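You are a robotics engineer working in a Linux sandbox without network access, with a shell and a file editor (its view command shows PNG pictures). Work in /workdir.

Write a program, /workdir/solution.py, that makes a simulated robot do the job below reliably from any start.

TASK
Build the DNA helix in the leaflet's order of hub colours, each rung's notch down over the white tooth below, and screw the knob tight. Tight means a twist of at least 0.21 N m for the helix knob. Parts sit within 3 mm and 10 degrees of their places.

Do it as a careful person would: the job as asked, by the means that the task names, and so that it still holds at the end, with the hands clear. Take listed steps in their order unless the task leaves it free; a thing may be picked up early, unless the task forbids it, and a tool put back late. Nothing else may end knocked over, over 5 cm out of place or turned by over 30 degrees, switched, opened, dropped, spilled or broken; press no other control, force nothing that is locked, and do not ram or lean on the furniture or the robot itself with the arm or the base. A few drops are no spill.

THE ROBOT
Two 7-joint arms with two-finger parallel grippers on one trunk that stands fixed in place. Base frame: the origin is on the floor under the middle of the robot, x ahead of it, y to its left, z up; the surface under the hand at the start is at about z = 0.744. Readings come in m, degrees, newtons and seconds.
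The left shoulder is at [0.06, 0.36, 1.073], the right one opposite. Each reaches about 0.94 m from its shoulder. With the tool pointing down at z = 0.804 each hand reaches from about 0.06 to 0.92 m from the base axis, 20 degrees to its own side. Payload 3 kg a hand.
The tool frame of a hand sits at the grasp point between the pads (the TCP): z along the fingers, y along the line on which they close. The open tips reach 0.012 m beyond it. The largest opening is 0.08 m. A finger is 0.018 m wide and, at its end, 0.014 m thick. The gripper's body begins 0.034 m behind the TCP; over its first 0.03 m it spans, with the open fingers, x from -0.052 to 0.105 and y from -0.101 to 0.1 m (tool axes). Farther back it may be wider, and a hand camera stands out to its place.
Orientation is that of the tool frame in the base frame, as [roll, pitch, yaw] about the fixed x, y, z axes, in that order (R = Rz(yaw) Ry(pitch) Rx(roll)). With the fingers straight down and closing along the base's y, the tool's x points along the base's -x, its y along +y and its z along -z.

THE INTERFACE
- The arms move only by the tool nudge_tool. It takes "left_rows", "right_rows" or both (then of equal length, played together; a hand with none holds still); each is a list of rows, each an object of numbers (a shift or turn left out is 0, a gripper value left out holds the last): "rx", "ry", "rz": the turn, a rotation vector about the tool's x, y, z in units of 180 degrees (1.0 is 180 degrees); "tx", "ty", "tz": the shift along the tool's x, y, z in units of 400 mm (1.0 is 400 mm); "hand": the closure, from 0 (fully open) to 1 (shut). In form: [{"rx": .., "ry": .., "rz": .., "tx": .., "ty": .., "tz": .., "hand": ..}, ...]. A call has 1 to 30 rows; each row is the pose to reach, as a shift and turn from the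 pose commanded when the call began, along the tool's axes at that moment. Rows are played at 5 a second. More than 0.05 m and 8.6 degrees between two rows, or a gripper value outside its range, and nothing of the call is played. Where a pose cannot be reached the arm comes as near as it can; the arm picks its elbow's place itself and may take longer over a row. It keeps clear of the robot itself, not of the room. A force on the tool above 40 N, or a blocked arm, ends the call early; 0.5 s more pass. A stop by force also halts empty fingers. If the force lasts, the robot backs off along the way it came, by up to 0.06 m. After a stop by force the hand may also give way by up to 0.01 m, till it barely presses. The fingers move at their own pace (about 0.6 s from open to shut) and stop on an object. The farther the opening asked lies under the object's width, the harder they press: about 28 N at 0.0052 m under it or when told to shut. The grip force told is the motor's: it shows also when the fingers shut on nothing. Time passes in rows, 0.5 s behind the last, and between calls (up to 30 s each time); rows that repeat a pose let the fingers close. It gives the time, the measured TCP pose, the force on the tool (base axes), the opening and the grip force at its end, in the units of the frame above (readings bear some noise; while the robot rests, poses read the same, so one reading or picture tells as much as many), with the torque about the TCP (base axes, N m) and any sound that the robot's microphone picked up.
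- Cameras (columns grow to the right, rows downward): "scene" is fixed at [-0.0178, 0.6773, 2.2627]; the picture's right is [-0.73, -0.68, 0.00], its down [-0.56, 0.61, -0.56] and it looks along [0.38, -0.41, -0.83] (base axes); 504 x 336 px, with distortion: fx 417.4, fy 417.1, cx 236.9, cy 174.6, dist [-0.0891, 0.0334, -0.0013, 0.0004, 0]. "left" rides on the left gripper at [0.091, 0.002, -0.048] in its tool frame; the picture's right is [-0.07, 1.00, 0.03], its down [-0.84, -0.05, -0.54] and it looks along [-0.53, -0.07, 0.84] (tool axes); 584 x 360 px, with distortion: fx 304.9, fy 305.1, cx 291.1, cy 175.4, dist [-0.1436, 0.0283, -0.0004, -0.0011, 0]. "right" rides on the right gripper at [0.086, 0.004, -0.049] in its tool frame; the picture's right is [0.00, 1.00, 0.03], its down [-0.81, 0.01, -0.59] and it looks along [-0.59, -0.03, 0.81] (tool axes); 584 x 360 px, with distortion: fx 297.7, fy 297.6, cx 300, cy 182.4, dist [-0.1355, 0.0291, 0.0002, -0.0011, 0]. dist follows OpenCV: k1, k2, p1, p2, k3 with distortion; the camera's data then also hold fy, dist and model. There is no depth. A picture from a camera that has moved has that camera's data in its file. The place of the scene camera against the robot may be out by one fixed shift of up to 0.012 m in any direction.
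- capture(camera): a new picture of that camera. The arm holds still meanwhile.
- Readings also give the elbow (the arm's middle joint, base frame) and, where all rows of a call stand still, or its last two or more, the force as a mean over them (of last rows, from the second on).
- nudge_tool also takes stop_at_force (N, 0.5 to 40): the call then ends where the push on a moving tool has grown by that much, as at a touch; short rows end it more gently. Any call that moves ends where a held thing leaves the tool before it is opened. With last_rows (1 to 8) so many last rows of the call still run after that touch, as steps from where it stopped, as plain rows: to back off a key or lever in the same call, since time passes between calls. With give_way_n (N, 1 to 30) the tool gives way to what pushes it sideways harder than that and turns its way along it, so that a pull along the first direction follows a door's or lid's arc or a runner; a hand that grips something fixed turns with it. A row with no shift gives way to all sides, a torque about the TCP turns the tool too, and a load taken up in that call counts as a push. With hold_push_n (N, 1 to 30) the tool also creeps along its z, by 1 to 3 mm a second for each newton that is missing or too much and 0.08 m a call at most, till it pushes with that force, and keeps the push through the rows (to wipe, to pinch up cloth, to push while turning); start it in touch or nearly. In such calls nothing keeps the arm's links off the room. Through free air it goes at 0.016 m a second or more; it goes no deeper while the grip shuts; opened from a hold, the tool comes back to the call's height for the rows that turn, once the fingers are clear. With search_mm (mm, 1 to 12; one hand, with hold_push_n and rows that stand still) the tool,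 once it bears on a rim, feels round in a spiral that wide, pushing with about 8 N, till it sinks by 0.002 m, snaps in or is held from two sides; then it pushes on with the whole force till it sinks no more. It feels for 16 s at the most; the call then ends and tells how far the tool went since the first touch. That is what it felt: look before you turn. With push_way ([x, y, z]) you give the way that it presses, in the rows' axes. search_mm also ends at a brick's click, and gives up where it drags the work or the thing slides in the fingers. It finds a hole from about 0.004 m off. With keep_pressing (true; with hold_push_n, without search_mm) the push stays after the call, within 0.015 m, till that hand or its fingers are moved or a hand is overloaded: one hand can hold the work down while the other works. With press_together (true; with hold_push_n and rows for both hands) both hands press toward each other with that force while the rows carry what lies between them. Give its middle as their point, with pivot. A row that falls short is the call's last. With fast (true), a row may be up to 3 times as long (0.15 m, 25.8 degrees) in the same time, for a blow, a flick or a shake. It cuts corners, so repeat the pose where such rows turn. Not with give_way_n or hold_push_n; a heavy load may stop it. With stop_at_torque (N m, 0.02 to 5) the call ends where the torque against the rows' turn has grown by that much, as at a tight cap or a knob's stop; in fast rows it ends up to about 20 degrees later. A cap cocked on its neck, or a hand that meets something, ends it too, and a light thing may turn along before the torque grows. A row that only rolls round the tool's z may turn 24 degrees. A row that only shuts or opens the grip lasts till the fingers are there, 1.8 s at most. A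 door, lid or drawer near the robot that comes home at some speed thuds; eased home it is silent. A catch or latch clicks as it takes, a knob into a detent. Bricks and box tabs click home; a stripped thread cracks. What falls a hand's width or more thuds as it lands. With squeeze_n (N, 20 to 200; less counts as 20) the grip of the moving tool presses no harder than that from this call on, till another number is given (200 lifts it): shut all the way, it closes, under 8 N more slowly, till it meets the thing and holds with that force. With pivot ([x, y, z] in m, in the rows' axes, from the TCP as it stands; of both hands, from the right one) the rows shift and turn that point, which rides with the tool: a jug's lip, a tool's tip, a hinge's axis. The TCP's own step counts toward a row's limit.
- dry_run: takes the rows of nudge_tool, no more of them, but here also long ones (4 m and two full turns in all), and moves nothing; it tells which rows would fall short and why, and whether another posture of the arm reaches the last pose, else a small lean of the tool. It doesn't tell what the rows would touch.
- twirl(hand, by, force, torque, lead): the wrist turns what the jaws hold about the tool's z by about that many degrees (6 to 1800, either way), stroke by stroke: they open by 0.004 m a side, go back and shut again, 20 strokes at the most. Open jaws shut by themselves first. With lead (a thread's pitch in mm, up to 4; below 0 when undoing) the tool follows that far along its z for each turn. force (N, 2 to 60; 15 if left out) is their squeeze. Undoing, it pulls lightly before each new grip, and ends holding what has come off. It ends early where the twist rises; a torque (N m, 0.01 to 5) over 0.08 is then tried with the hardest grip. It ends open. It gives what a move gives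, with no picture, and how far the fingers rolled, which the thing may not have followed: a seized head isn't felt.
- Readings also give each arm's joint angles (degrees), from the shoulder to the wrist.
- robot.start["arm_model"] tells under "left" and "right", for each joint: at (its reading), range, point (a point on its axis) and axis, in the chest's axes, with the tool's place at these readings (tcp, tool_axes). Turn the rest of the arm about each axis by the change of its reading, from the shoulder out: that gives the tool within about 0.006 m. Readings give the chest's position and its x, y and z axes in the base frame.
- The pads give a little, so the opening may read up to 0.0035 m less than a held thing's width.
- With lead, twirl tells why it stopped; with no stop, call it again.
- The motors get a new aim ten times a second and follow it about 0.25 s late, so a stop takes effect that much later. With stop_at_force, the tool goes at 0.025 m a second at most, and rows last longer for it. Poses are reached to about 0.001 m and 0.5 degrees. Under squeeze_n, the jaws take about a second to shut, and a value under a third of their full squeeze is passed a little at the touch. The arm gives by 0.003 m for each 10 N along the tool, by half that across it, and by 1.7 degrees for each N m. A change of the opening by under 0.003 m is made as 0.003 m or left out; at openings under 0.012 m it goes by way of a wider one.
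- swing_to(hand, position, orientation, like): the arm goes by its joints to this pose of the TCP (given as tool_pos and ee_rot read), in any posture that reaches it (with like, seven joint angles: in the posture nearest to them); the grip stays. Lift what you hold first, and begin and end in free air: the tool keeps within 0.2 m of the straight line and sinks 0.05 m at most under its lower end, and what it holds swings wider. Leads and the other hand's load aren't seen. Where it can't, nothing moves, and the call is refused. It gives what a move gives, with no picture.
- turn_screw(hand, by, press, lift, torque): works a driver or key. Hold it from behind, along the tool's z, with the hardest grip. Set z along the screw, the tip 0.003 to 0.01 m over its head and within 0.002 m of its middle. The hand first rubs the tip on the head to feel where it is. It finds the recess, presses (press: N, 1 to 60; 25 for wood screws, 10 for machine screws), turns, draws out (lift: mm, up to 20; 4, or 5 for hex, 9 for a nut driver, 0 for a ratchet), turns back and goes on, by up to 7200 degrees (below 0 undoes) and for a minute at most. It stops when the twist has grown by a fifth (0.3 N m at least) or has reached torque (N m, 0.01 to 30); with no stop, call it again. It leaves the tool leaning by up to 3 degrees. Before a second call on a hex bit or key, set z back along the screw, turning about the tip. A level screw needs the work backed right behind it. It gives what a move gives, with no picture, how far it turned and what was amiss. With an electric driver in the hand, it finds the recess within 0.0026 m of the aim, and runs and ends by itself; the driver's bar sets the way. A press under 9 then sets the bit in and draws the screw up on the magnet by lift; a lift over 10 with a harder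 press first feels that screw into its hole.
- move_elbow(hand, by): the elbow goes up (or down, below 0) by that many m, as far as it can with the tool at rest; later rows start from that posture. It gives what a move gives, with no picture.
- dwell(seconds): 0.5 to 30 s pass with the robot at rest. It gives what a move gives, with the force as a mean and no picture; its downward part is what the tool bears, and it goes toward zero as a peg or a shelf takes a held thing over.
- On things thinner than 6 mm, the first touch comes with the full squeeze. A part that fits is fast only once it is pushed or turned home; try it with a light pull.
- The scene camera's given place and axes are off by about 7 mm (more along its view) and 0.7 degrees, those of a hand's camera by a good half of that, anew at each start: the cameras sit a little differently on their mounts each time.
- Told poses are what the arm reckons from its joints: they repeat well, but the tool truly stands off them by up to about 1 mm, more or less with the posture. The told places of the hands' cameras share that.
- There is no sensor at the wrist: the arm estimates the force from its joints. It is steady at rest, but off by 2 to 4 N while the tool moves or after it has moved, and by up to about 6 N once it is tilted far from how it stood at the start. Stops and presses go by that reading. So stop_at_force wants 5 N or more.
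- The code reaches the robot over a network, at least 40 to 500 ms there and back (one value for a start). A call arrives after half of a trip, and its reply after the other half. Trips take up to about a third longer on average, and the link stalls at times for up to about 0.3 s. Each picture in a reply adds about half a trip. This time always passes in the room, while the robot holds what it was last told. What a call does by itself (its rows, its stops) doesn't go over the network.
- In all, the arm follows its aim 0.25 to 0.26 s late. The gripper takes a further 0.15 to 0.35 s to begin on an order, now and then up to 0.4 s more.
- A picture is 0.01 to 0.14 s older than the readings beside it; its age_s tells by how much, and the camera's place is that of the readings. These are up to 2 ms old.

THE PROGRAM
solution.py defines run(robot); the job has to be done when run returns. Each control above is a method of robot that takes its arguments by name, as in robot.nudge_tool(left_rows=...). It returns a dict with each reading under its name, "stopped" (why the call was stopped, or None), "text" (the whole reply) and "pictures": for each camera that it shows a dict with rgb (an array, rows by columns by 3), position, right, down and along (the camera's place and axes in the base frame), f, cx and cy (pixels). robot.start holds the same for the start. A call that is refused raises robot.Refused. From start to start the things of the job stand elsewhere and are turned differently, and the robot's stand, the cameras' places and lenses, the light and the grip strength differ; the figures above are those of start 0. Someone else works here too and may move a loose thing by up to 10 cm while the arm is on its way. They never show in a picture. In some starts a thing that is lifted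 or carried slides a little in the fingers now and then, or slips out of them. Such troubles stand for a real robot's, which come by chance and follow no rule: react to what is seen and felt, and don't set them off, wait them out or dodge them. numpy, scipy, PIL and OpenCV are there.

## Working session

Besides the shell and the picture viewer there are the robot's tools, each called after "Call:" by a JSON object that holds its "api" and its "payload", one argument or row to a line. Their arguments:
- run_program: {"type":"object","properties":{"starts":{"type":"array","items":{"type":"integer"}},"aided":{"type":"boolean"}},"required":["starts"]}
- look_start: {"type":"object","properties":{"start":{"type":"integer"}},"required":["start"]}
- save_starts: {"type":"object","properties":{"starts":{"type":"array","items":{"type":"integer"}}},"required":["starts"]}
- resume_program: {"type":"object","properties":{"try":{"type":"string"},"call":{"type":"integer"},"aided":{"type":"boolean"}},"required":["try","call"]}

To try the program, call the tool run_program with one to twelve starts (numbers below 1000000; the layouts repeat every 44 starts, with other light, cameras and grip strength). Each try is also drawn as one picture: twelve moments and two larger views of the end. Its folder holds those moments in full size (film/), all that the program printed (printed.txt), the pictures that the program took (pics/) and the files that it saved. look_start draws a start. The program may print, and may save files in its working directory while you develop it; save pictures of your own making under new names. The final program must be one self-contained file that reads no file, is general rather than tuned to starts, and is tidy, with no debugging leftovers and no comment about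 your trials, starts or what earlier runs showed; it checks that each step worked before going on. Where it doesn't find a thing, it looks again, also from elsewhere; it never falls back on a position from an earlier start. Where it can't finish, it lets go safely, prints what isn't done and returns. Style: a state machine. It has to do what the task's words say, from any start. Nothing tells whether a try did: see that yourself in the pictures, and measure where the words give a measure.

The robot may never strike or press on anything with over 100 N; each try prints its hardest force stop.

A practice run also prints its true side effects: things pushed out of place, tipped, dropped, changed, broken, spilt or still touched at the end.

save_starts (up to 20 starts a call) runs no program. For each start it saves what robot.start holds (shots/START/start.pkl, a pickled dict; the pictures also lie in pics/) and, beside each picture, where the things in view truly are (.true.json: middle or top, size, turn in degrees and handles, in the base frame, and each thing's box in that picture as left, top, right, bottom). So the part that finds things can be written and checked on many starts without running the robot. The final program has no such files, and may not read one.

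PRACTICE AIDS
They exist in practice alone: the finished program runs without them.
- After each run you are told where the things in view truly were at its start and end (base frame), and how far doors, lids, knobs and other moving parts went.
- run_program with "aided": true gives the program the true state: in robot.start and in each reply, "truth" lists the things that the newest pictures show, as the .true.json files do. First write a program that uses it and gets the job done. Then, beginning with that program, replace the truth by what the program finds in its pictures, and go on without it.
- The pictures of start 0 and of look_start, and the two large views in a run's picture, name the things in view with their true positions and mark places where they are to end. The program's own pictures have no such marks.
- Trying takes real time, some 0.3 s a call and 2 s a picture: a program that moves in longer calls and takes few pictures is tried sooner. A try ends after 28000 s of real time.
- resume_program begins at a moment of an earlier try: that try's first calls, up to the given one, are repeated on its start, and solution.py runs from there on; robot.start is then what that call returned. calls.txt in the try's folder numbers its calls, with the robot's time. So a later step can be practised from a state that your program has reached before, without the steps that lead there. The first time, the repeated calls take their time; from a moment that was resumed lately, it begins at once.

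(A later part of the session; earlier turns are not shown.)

View /workdir/tmp/w.png

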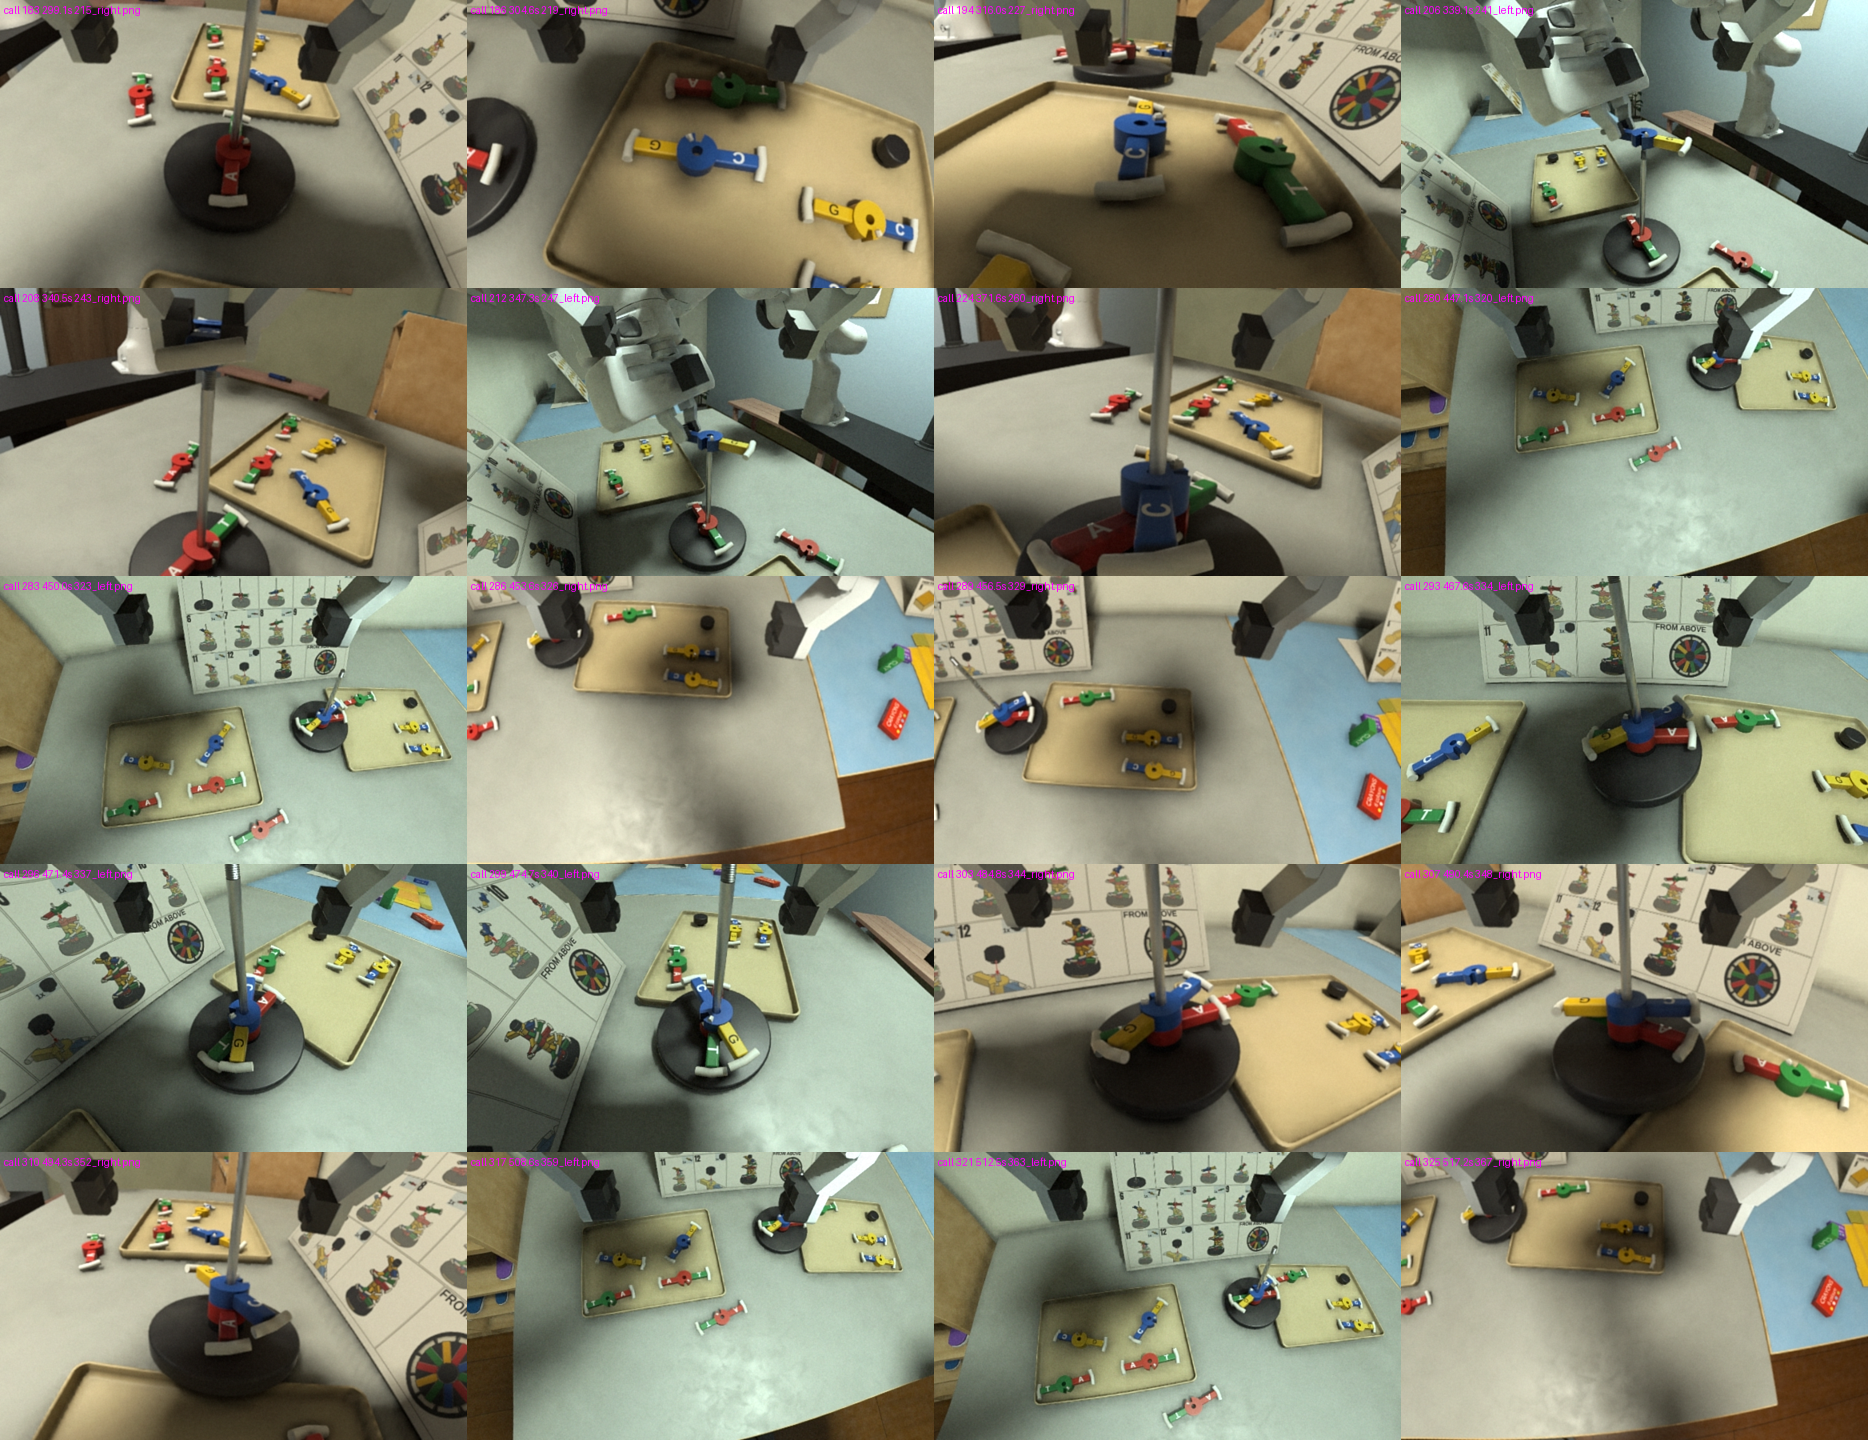

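```bash
cd /workdir && wc -l src/*.py && sed -n 1,520p src/p4_job.py
```

```text
   200 src/p1_geometry.py
   637 src/p2_vision.py
   534 src/p3_motion.py
  1095 src/p4_job.py
  2466 total


# ---------------------------------------------------------------------------- moving about
# At the carrying height, a rung that swings down in the fingers still clears a tray's rim.
ABOVE, CARRY = 0.05, 0.075
MARGINS = (0.0013, 0.0003, -0.001)


class Crew:
    """The two arms in the room: routes, viewpoints, picking up and putting down."""

    def __init__(self, robot):
        readings = dict(robot.start)
        self.arms = [Arm(robot, readings, side) for side in ("left", "right")]
        self.room = Room()
        self.missed_at, self.lost_at = [], None

    def other(self, arm):
        return self.arms[arm is self.arms[0]]

    def nearest_first(self, p):
        return sorted(self.arms, key=lambda arm: gap(arm.shoulder, p))

    def forward(self):
        """The bearing from the table's front edge to its back."""
        return bearing(self.room.leaflet().R[:, 0])

    def bare_spots(self):
        """Places on the table in front of the leaflet, the best first: roomy, near the stand,
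        within both arms' easy reach, and well off the table's edge."""
        stand, sheet = self.room.stand.p, self.room.leaflet()
        spots = sheet(level_grid(np.array([-0.45, 0.0, -HEADER_HEIGHT]), 0.16, 0.28, 0.04))
        spots = [spot for spot in map(self.room.ground, spots.reshape(-1, 3))
                 if spot[2] == self.room.table]
        obstacles = self.room.obstacles()

        def merit(spot):
            room = obstacles.distance(np.array([spot, spot + UP * 0.01])).min()
            nearest, farthest = sorted(gap(spot, arm.shoulder) for arm in self.arms)
            edgewards = max(-sheet.inverse()(spot)[0] - 0.53, 0.0)
            return (4 * min(room, 0.1) - gap(spot, stand) - 6 * edgewards
                    - 3 * max(farthest - 0.68, 0.0) - max(0.5 - nearest, 0.0))

        return sorted(spots, key=merit, reverse=True)

    def route(self, arm, goal, leeway=0.04):
        """The cheapest free way to the goal by way of a few raised poses, with this leeway to
        the other arm; None if there is none. With a load, height costs more. The wrist may pass
        straight only on an upright stretch, and from an end that has no room to spare the way
        has to lead outwards."""
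        obstacles, start, load = self.room.obstacles(), arm.aim, arm.load()
        ends = min(obstacles.clearance(arm, pose, arm.opening, load) for pose in (start, goal))
        wanted = min(0.015, ends - 0.001)
        apart = min(leeway, arm.apart(start, self.other(arm)) - 0.002)
        spare = min(0.0, arm.spare_reach(start)) - 0.004
        front = self.room.stand.p - heading(self.forward()) * 0.22 if self.room.stand else goal.p
        vias = [start, goal, Pose(front, (start.yaw + goal.yaw) / 2, (start.tilt + goal.tilt) / 2)]
        for end in (start, goal):
            vias += [end.shifted(unit(arm.shoulder - end.p) * 0.12), replace(end, tilt=0.0)]
        nodes = [goal] + [via.at_height(self.room.table + height) for via in vias
                          for height in (CARRY + arm.hang(via), 0.14, 0.25, 0.33)]

        def passable(pose):
            aside = min(gap(pose.p, start.p), gap(pose.p, goal.p))
            needed = max(wanted, min(wanted + 0.2 * aside, 0.002))
            return (arm.reaches(pose, spare, -np.inf if aside < 1e-6 else EASY_BEND - 2.0)
                    and arm.apart(pose, self.other(arm)) >= apart
                    and obstacles.clearance(arm, pose, arm.opening, load) >= needed)

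        queue, done, serial = [(0.0, 0, 0.0, [start])], set(), count(1)
        while queue:
            _, _, cost, path = heappop(queue)
            here = path[-1]
            if here in done:
                continue
            if len(path) > 1 and not all(map(passable, path[-2].towards(here, 0.015, 7))):
                continue
            if here is goal:
                return path[1:]
            done.add(here)
            for node in nodes:
                height = (here.p[2] + node.p[2]) / 2 - self.room.table
                toll = 1 + 10 * height * arm.holds()
                more = cost + 0.02 + np.linalg.norm(node.p - here.p) * toll
                heappush(queue, (more + np.linalg.norm(goal.p - node.p), next(serial), more,
                                 path + [node]))
        return None

    def follow_route(self, arm, goal, within):
        """If the other arm is in the way it is parked, or else passed more closely."""
        other = self.other(arm)
        path = self.route(arm, goal)
        if path is None and other.held is None and other.miss(self.parking(other)) > 0.02:
            back = self.route(other, self.parking(other))
            if back:
                other.move(*back, within=0.01)
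                path = self.route(arm, goal)
        path = path or self.route(arm, goal, 0.025) or self.route(arm, goal, 0.01)
        if path is None:
            raise Trouble(f"no free way for the {arm.side} hand")
        arm.move(*path, step=0.04 if arm.held is None else 0.025, within=within)

    def travel(self, arm, goal, within=0.004):
        other = self.other(arm)
        if other.held is None and arm.held is None and arm.apart(goal, other) < 0.08:
            self.park(other)
        try:
            self.follow_route(arm, goal, within)
        except Stuck:
            self.untangle(arm)
            self.follow_route(arm, goal, within)
        arm.raise_elbow()

    def parking(self, arm):
        return Pose(np.array([0.38, 0.45 * arm.sign, self.room.table + 0.33]), 0.0)

    def park(self, arm):
        if arm.miss(self.parking(arm)) > 0.02:
            self.travel(arm, self.parking(arm), within=0.01)
        if arm.wound_up():
            self.untangle(arm)

    def untangle(self, arm):
        """Lifts the stiff arm from the shoulder till it is over everything, and swings it home."""
        parking, out = self.parking(arm), arm.aim.p - arm.shoulder
        lift = max(parking.p[2] - arm.aim.p[2], 0.0)
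        swing = Rotation.from_rotvec(unit(np.cross(out, UP)) * 1.5 * lift / np.linalg.norm(out))
        high = Frame(swing.as_matrix() @ arm.aim.frame.R, arm.aim.p + UP * lift)
        self.follow_route(arm, Pose.of(high, arm.aim.yaw), within=0.06)
        arm.swing(parking)

    def vantages(self, arm, target, stances):
        """Yields those of the stances (distance, yaw, tilt) that the arm can take, as poses
        from which nothing stands before the target."""
        obstacles = self.room.obstacles()
        for distance, yaw, tilt in stances:
            pose = arm.facing(target, distance, yaw, tilt)
            eye = pose.frame(arm.mount.p)
            sight = np.linspace(eye, target + unit(eye - target) * 0.09, 25)
            if (arm.reaches(pose, 0.01) and abs(eye[1] - self.room.stand.p[1]) < 0.52
                    and obstacles.clearance(arm, pose, OPEN) > 0.02
                    and obstacles.distance(sight).min() > 0.004):
                yield pose

    def look(self, arm, target, distances, turn=0.0, tilts=(0.0, 12.0, 25.0)):
        """Takes the camera to a good place, looking about this far round from straight out
        of the shoulder, and returns its shot; None if there is no such place."""
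        yaw = bearing(target - arm.shoulder) + turn
        stances = [(distance, yaw + more, tilt) for more in (0, -20, 20) for distance in distances
                   for tilt in tilts]
        pose = next(self.vantages(arm, target, stances), None)
        if pose is None:
            return None
        self.travel(arm, pose)
        self.open_hand(arm)
        return arm.snap()

    def open_hand(self, arm):
        if arm.opening != OPEN:
            arm.spread(OPEN)

    def can_grip(self, arm, grip, thing, obstacles, margin=MARGINS[0]):
        """Whether the hand can come straight down to this grip, and go up again. A pose that
        has failed is not tried twice."""
        pose = arm.unwound(grip.on(thing))
        tips = pose.p[2] - np.abs(pose.frame.R[2]) @ (0.009, 0.0, 0.012)
        other = self.other(arm)
        return (tips > self.room.table and arm.reaches(pose, 0.002)
                and all(pose.frame.offset(failed.frame) > 0.005 for failed in arm.failed_poses)
                and all(obstacles.clearance(arm, pose.shifted(UP * rise), grip.opening) > margin
                        for rise in (0.0, 0.012, 0.025, ABOVE, CARRY))
                and not self.room.wall_between(pose, grip.opening)
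                and arm.apart(pose, other, self.parking(other)) > 0.07)

    def missed_before(self, place):
        """Whether a last look has missed a thing here that was then found here after all."""
        return any(np.linalg.norm(place - missed) < 0.003 for missed in self.missed_at)

    def still_there(self, arm, thing):
        """A last look before the grip. It cannot judge a rung that lies askew."""
        if thing.roll or self.missed_before(thing.p):
            return True
        fit = fit_thing([arm.view()], parts_of(thing), placed(thing.p, thing.yaw),
                        flat_spread(0.003, 3.0))
        if fit.seen > 40 and (fit.support < 0.25 or gap(fit.frame.p, thing.p) > 0.005):
            self.missed_at.append(thing.p)
            return False
        return True

    def pick_up(self, arm, grip, thing):
        """Grips the thing, draws it from under the stack if need be, and lifts it. False if it
        is no longer where it was seen. The pose counts as failed until the fingers hold."""
        pose = arm.unwound(grip.on(thing))
        arm.failed_poses.append(pose)
        arm.spread(grip.opening)
        self.travel(arm, pose.shifted(UP * ABOVE), within=0.001)
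        if not self.still_there(arm, thing):
            arm.failed_poses.pop()
            return False
        arm.move(pose.shifted(UP * 0.026), within=0.001)
        if arm.feel_to(pose) or arm.aim.p[2] - pose.p[2] < 0.0025:
            arm.spread(0.0)
            arm.held, arm.grip, arm.first_grip = thing, grip, grip
        if not arm.holds():
            self.let_go(arm, grip.opening)
            return False
        arm.failed_poses.pop()
        self.room.remove(thing)
        outwards = heading(bearing(thing.p - self.room.stand.p)) * self.room.overhang(thing)
        if outwards.any():
            arm.feel_to(arm.aim.shifted(outwards + UP * 0.005))
        arm.move(arm.aim.shifted(UP * CARRY), step=0.012)
        self.check_hold(arm)
        return True

    def check_hold(self, arm):
        if not arm.holds():
            raise Trouble(f"the {arm.side} hand lost its load")

    def let_go(self, arm, opening):
        arm.spread(opening)
        arm.held = arm.grip = None
        arm.move(arm.aim.shifted(UP * ABOVE), step=0.012)

    def can_lay(self, arm, grip, thing, obstacles):
        return (obstacles.around(thing).min() > 0.028
                and arm.reaches(arm.unwound(grip.on(thing)), 0.015)
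                and self.can_grip(arm, grip, thing, obstacles))

    def put_down(self, arm, target):
        """Lays the held thing down as the target says."""
        pose = arm.unwound(arm.grip.on(target))
        self.travel(arm, pose.shifted(UP * CARRY))
        self.check_hold(arm)
        arm.move(pose.shifted(UP * 0.015), step=0.012)
        arm.feel_to(pose, step=0.0015, force=6.0)
        self.let_go(arm, arm.grip.opening)
        self.room.add(target)

    def layings(self, arm, grip, thing, obstacles, spots=None):
        """Yields ways for the thing to lie on the bare table that suit this grip, best first."""
        for spot, turn in product(self.bare_spots()[:spots], sorted(range(-125, 126, 25), key=abs)):
            yaw = bearing(spot - arm.shoulder) + turn - grip.local.yaw
            target = replace(thing, p=spot, yaw=yaw)
            if self.can_lay(arm, grip, target, obstacles):
                yield target

    def slide_clear(self, thing):
        """Draws a thing that no grip gets at a little way towards free room and the nearer arm,
        under a light press of the shut fingers."""
        arm, obstacles = self.nearest_first(thing.p)[0], self.room.obstacles(without=thing)

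        def at(shift):
            return replace(thing, p=thing.p + shift)

        def merit(shift):
            room = np.minimum(obstacles.around(at(shift)), 0.025)
            return room.min() + room.mean() - 0.4 * max(gap(at(shift).p, arm.shoulder), 0.78)

        tightest = min(obstacles.around(thing).min(), cloud_of(thing)[0, 3]) - 0.0005
        shifts = [shift for shift in np.vstack([heading(YAWS[::4]) * way for way in (0.012, 0.03)])
                  if all(obstacles.around(at(shift * share)).min() > tightest
                         for share in (0.25, 0.5, 0.75, 1.0))]
        for shift, touch in product(sorted(shifts, key=merit, reverse=True)[:8], touches(thing)):
            if all(self.can_grip(arm, touch, way, obstacles) for way in (thing, at(shift))):
                pose = arm.unwound(touch.on(thing))
                arm.spread(0.0)
                self.travel(arm, pose.shifted(UP * ABOVE))
                arm.move(pose.shifted(UP * 0.012), step=0.012)
                arm.feel_to(pose, step=0.0015, force=6.0)
                arm.play([arm.aim] * 5 + arm.aim.towards(arm.aim.shifted(shift), 0.002, 1.0),
                         hold_push_n=6.0, push_way=(-UP @ pose.frame.R).tolist())
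                arm.resume()
                arm.move(arm.aim.shifted(UP * ABOVE), step=0.012)
                return

    def rise(self, arm):
        """Takes the hand straight up till it and its load are clear of everything; an empty one
        goes higher than the rod, wherever that may stand now. A load that has caught on
        something is let down again and left there."""
        obstacles, start = self.room.obstacles(), arm.aim
        least = 0.0 if arm.held else max(self.room.table + ROD_TOP + 0.035 - start.p[2], 0.0)
        for rise in np.arange(least, 0.3, 0.01):
            pose = start.shifted(UP * rise)
            if obstacles.clearance(arm, pose, arm.opening, arm.load()) > 0.012:
                break
        free = arm.feel_to(pose, step=0.005) and arm.reading("wrist_force")[2] > -9.0
        if arm.held and not free:
            arm.feel_to(start)
            self.let_go(arm, arm.grip.opening)

    def empty_hands(self):
        """Gets both hands clear, and lays what they hold on the table, with the hand leaning
        as it did when it took the thing."""
        for arm in self.arms:
            arm.resume()
            if arm.held and not arm.holds():
                arm.spread(arm.grip.opening)
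                arm.held = arm.grip = None
                self.lost_at = arm.aim.p
            self.rise(arm)
        for arm in self.arms:
            if arm.held:
                self.park(self.other(arm))
                arm.grip = arm.first_grip
                target = next(self.layings(arm, arm.grip, arm.held, self.room.obstacles()), None)
                if target is None:
                    raise Trouble("there is no free place on the table")
                self.put_down(arm, target)


# ---------------------------------------------------------------------------- the job
HOVER = 0.008
PROUD, ASKEW, SLACK = 0.0017, 3.5, 3.0
TRUST = 0.7
AIMS = (-0.0003, 0.0007, -0.0012)
TIGHT, SURELY_TIGHT = 0.21, 0.3
OVER_TOOTH, NEARLY_DOWN = 0.0035, 0.0022
PATIENCE = 120
SEARCH = sorted(product(range(-4, 5), range(-2, 3)), key=lambda xy: xy[0] ** 2 + 3 * xy[1] ** 2)
CALIBRATION_STANCES = ((0.28, -70, -20.0), (0.28, -35, 15.0), (0.2, 0, -25.0), (0.26, 0, 22.0),
                       (0.2, 10, 0.0), (0.24, 45, -15.0), (0.2, 85, 5.0), (0.24, 120, -10.0))
Plan = namedtuple("Plan", "cost arm grip thing target")


class State(Enum):
    SURVEY = auto()
    CALIBRATE = auto()
    READ = auto()
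    MEASURE_STAND = auto()
    FETCH = auto()
    DRAW_NEAR = auto()
    ALIGN = auto()
    THREAD = auto()
    CHECK_RUNG = auto()
    CLEAR_TIP = auto()
    RESEAT = auto()
    RUN_DOWN = auto()
    TIGHTEN = auto()
    CHECK_KNOB = auto()
    RECOVER = auto()
    GIVE_UP = auto()
    DONE = auto()


class Job(Crew):
    """One method for each state; each returns the next state."""

    def __init__(self, robot):
        super().__init__(robot)
        self.calibrated = self.stand_measured = self.stand_yaw_known = False
        self.led_home = self.wary = False
        self.order = self.placer = self.goal = self.entry = self.misfit = self.came_from = None
        self.survey_shots, self.looked_in_vain, self.twists = [], [], []
        self.knob_gap = 0.0
        self.false_starts, self.patience = 0, PATIENCE

    def run(self, state=State.SURVEY):
        """Each step uses up patience, a trouble more of it; each part that is set renews it."""
        while state is not State.DONE:
            self.patience -= 1
            try:
                following = getattr(self, state.name.lower())()
            except (Trouble, ValueError, cv2.error) as trouble:
                print(f"{state.name}: {trouble}")
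                self.patience -= 4
                following = State.DONE if state is State.GIVE_UP else State.RECOVER
            self.came_from, state = state, following
            if self.patience <= 0 and state is not State.DONE:
                state = State.GIVE_UP

    # ---- looking round
    def survey(self):
        room, self.survey_shots = self.room, []
        for x, spread, yaw in ((0.6, 0.235, 0.0), (0.52, 0.15, 25.0), (0.66, 0.2, -20.0)):
            for arm in self.arms:
                for step, tilt in ((-0.04, -18.0), (0.04, -3.0)):
                    place = np.array([x + step, arm.sign * spread - 0.065, room.table + 0.375])
                    self.travel(arm, Pose(place, yaw * arm.sign, tilt))
                    self.open_hand(arm)
                    self.survey_shots.append((arm, arm.snap()))
            if self.take_stock(self.survey_shots):
                break
        if room.stand is None or not room.rungs + room.stack:
            raise Trouble("the kit is not to be seen")
        if not self.calibrated:
            return State.CALIBRATE
        if self.order is None:
            return State.READ
        if not self.stand_measured:
            return State.MEASURE_STAND
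        return self.go_on()

    def go_on(self):
        """A part that is not on the table may be on the rod."""
        room = self.room
        if len(room.rungs) + len(room.stack) < RUNG_COUNT:
            return State.CHECK_RUNG
        if len(room.stack) == RUNG_COUNT and not room.knob:
            return State.CHECK_KNOB
        room.rod_taken = False
        return State.FETCH

    def take_stock(self, shots):
        """Finds all things in these shots, and tells whether nothing is missing."""
        room = self.room
        for arm in self.arms:
            arm.cast *= colour_cast([arm.develop(shot) for taker, shot in shots if taker is arm],
                                    level_grid(*room.inner_patch(), 0.005))
        stands = find_stands([arm.develop(shot) for arm, shot in shots], *room.inner_patch(),
                             room.stack_parts())
        if not stands:
            return False
        if room.stand is None or gap(stands[0], room.stand.p) > 0.005:
            room.stand = Thing(stands[0], room.stand.yaw if room.stand else 0.0)
            self.stand_measured = False
        views = [arm.develop(shot, room.screens()) for arm, shot in shots]
        room.trays = find_trays(views, *room.patch())
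        room.rungs = []
        for rung in self.rungs_in(views, 0.5):
            if room.is_free(rung.p, 0.028):
                room.rungs.append(rung)
        if self.order:
            self.add_fallen_rungs(views)
        knobs = [] if room.rod_taken and len(room.stack) == RUNG_COUNT else self.knobs_in(views)
        room.knob = Thing(min(knobs, key=self.vain_looks)) if knobs else None
        if not self.calibrated:
            return len(room.rungs) >= RUNG_COUNT - 2 and len(room.trays) == 2
        knob = room.knob is not None and not (self.looked_in_vain and not room.rungs)
        parts = len(room.rungs) + len(room.stack) + knob + room.rod_taken
        return parts == RUNG_COUNT + 1 and len(room.trays) == 2

    def rungs_in(self, views, support):
        """The sightings of rungs in these views, the closest first."""
        sightings = [(np.linalg.norm(rung.p - view.frame.p), rung) for view in views
                     for rung in find_rungs(view, *self.room.patch(), self.room.ground, support)]
        return [rung for _, rung in sorted(sightings, key=lambda sighting: sighting[0])]

    def add_fallen_rungs(self, views):
        """A rung that is still missing may lie askew or on another one, and so fit badly."""
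        room = self.room
        missing = Counter(self.order[len(room.stack) + room.rod_taken:])
        missing.subtract(rung.colour for rung in room.rungs)
        for support in (0.45, 0.3, 0.15):
            for rung in self.rungs_in(views, support) if +missing else []:
                if (missing[rung.colour] > 0 and room.on_table(rung.p)
                        and not self.vain_looks(rung.p) and not any(map(rung.is_like, room.rungs))):
                    room.rungs.append(rung)
                    missing[rung.colour] -= 1

    def knobs_in(self, views):
        """The places on the table where something like the knob shows, the likeliest first."""
        room = self.room
        middle, *halves = room.patch()
        places = find_knobs(views, middle + UP * TRAY_FLOOR / 2, *halves, room.on_table, 0.4)
        return [room.ground(p) for p in places if room.is_free(p, 0.025)]

    def vain_looks(self, place):
        """How often a close look has found nothing there."""
        return sum(gap(place, spot) < 0.02 for spot in self.looked_in_vain)

    def calibrate(self):
        """Feels the table's height, and finds how the cameras sit from views of the rungs."""
        room, shots = self.room, list(self.survey_shots)
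        table = self.feel_table(self.nearest_first(room.stand.p)[0])
        for thing in [room.stand, *room.trays, *room.rungs]:
            thing.p[2] += table - room.table
        room.table = table
        for arm in self.arms:
            nearest = sorted(room.rungs, key=lambda rung: gap(rung.p, arm.shoulder))[:3]
            middle = np.mean([rung.p for rung in nearest], axis=0)
            shots += [(arm, self.look(arm, middle, (distance, distance + 0.05, distance + 0.1),
                                      turn * arm.sign, (tilt, tilt / 2)))
                      for distance, turn, tilt in CALIBRATION_STANCES]
        for _ in range(2):
            fixes = fit_mounts([
                (self.arms.index(arm), arm.develop(shot), rung) for arm, shot in shots if shot
                for rung in find_rungs(arm.develop(shot), *room.patch(), room.ground)])
            if fixes is None:
                raise Trouble("the cameras' views do not agree")
            for arm, fix in zip(self.arms, fixes):
                arm.fix = arm.fix @ fix
        self.calibrated = True
        return State.SURVEY

    def feel_table(self, arm):
        spot = self.bare_spots()[0]
        pose = arm.unwound(Pose(spot + UP * 0.012, bearing(spot - arm.shoulder)))
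        arm.spread(0.02)
        self.travel(arm, pose.shifted(UP * 0.04))
        for step in (0.002, 0.0006):
            if arm.feel_to(pose.shifted(-UP * 0.025), step, force=6.0):
                raise Trouble("the table is not to be felt")
            height = arm.tool().p[2] - 0.012
            arm.move(arm.aim.shifted(UP * 0.005))
        arm.move(pose.shifted(UP * 0.06))
        return height

    def read(self):
        room = self.room
        counts = Counter(rung.colour for rung in room.rungs)
        if counts.total() != RUNG_COUNT:
            raise Trouble(f"{counts.total()} rungs are to be seen")
        target = room.stand.p + (0.3, 0.0, HEADER_HEIGHT)
        votes = Counter()
        for attempt, arm in enumerate(np.repeat(self.nearest_first(target), 5)):
            turn = (0, 8, -8, 16, -16)[attempt % 5] - bearing(target - arm.shoulder)
            nearest = 0.3 + 0.02 * (attempt % 3) if attempt else 0.42
            shot = self.look(arm, target, np.arange(nearest, 0.62, 0.025), turn + self.forward(),
                             (32.0, 26.0, 38.0))
            header = shot and find_header(arm.develop(shot), room.stand.p)
            if not header:
                continue
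            target[1] = header.p[1] - 0.05
            reading = read_header(arm.develop(shot), header, counts)
            if reading:
                order, room.sheet = reading
                target = room.sheet((0.0, -0.05, 0.0))
                votes[order] += 1
                if 2 * votes[order] - votes.total() >= 2:
```

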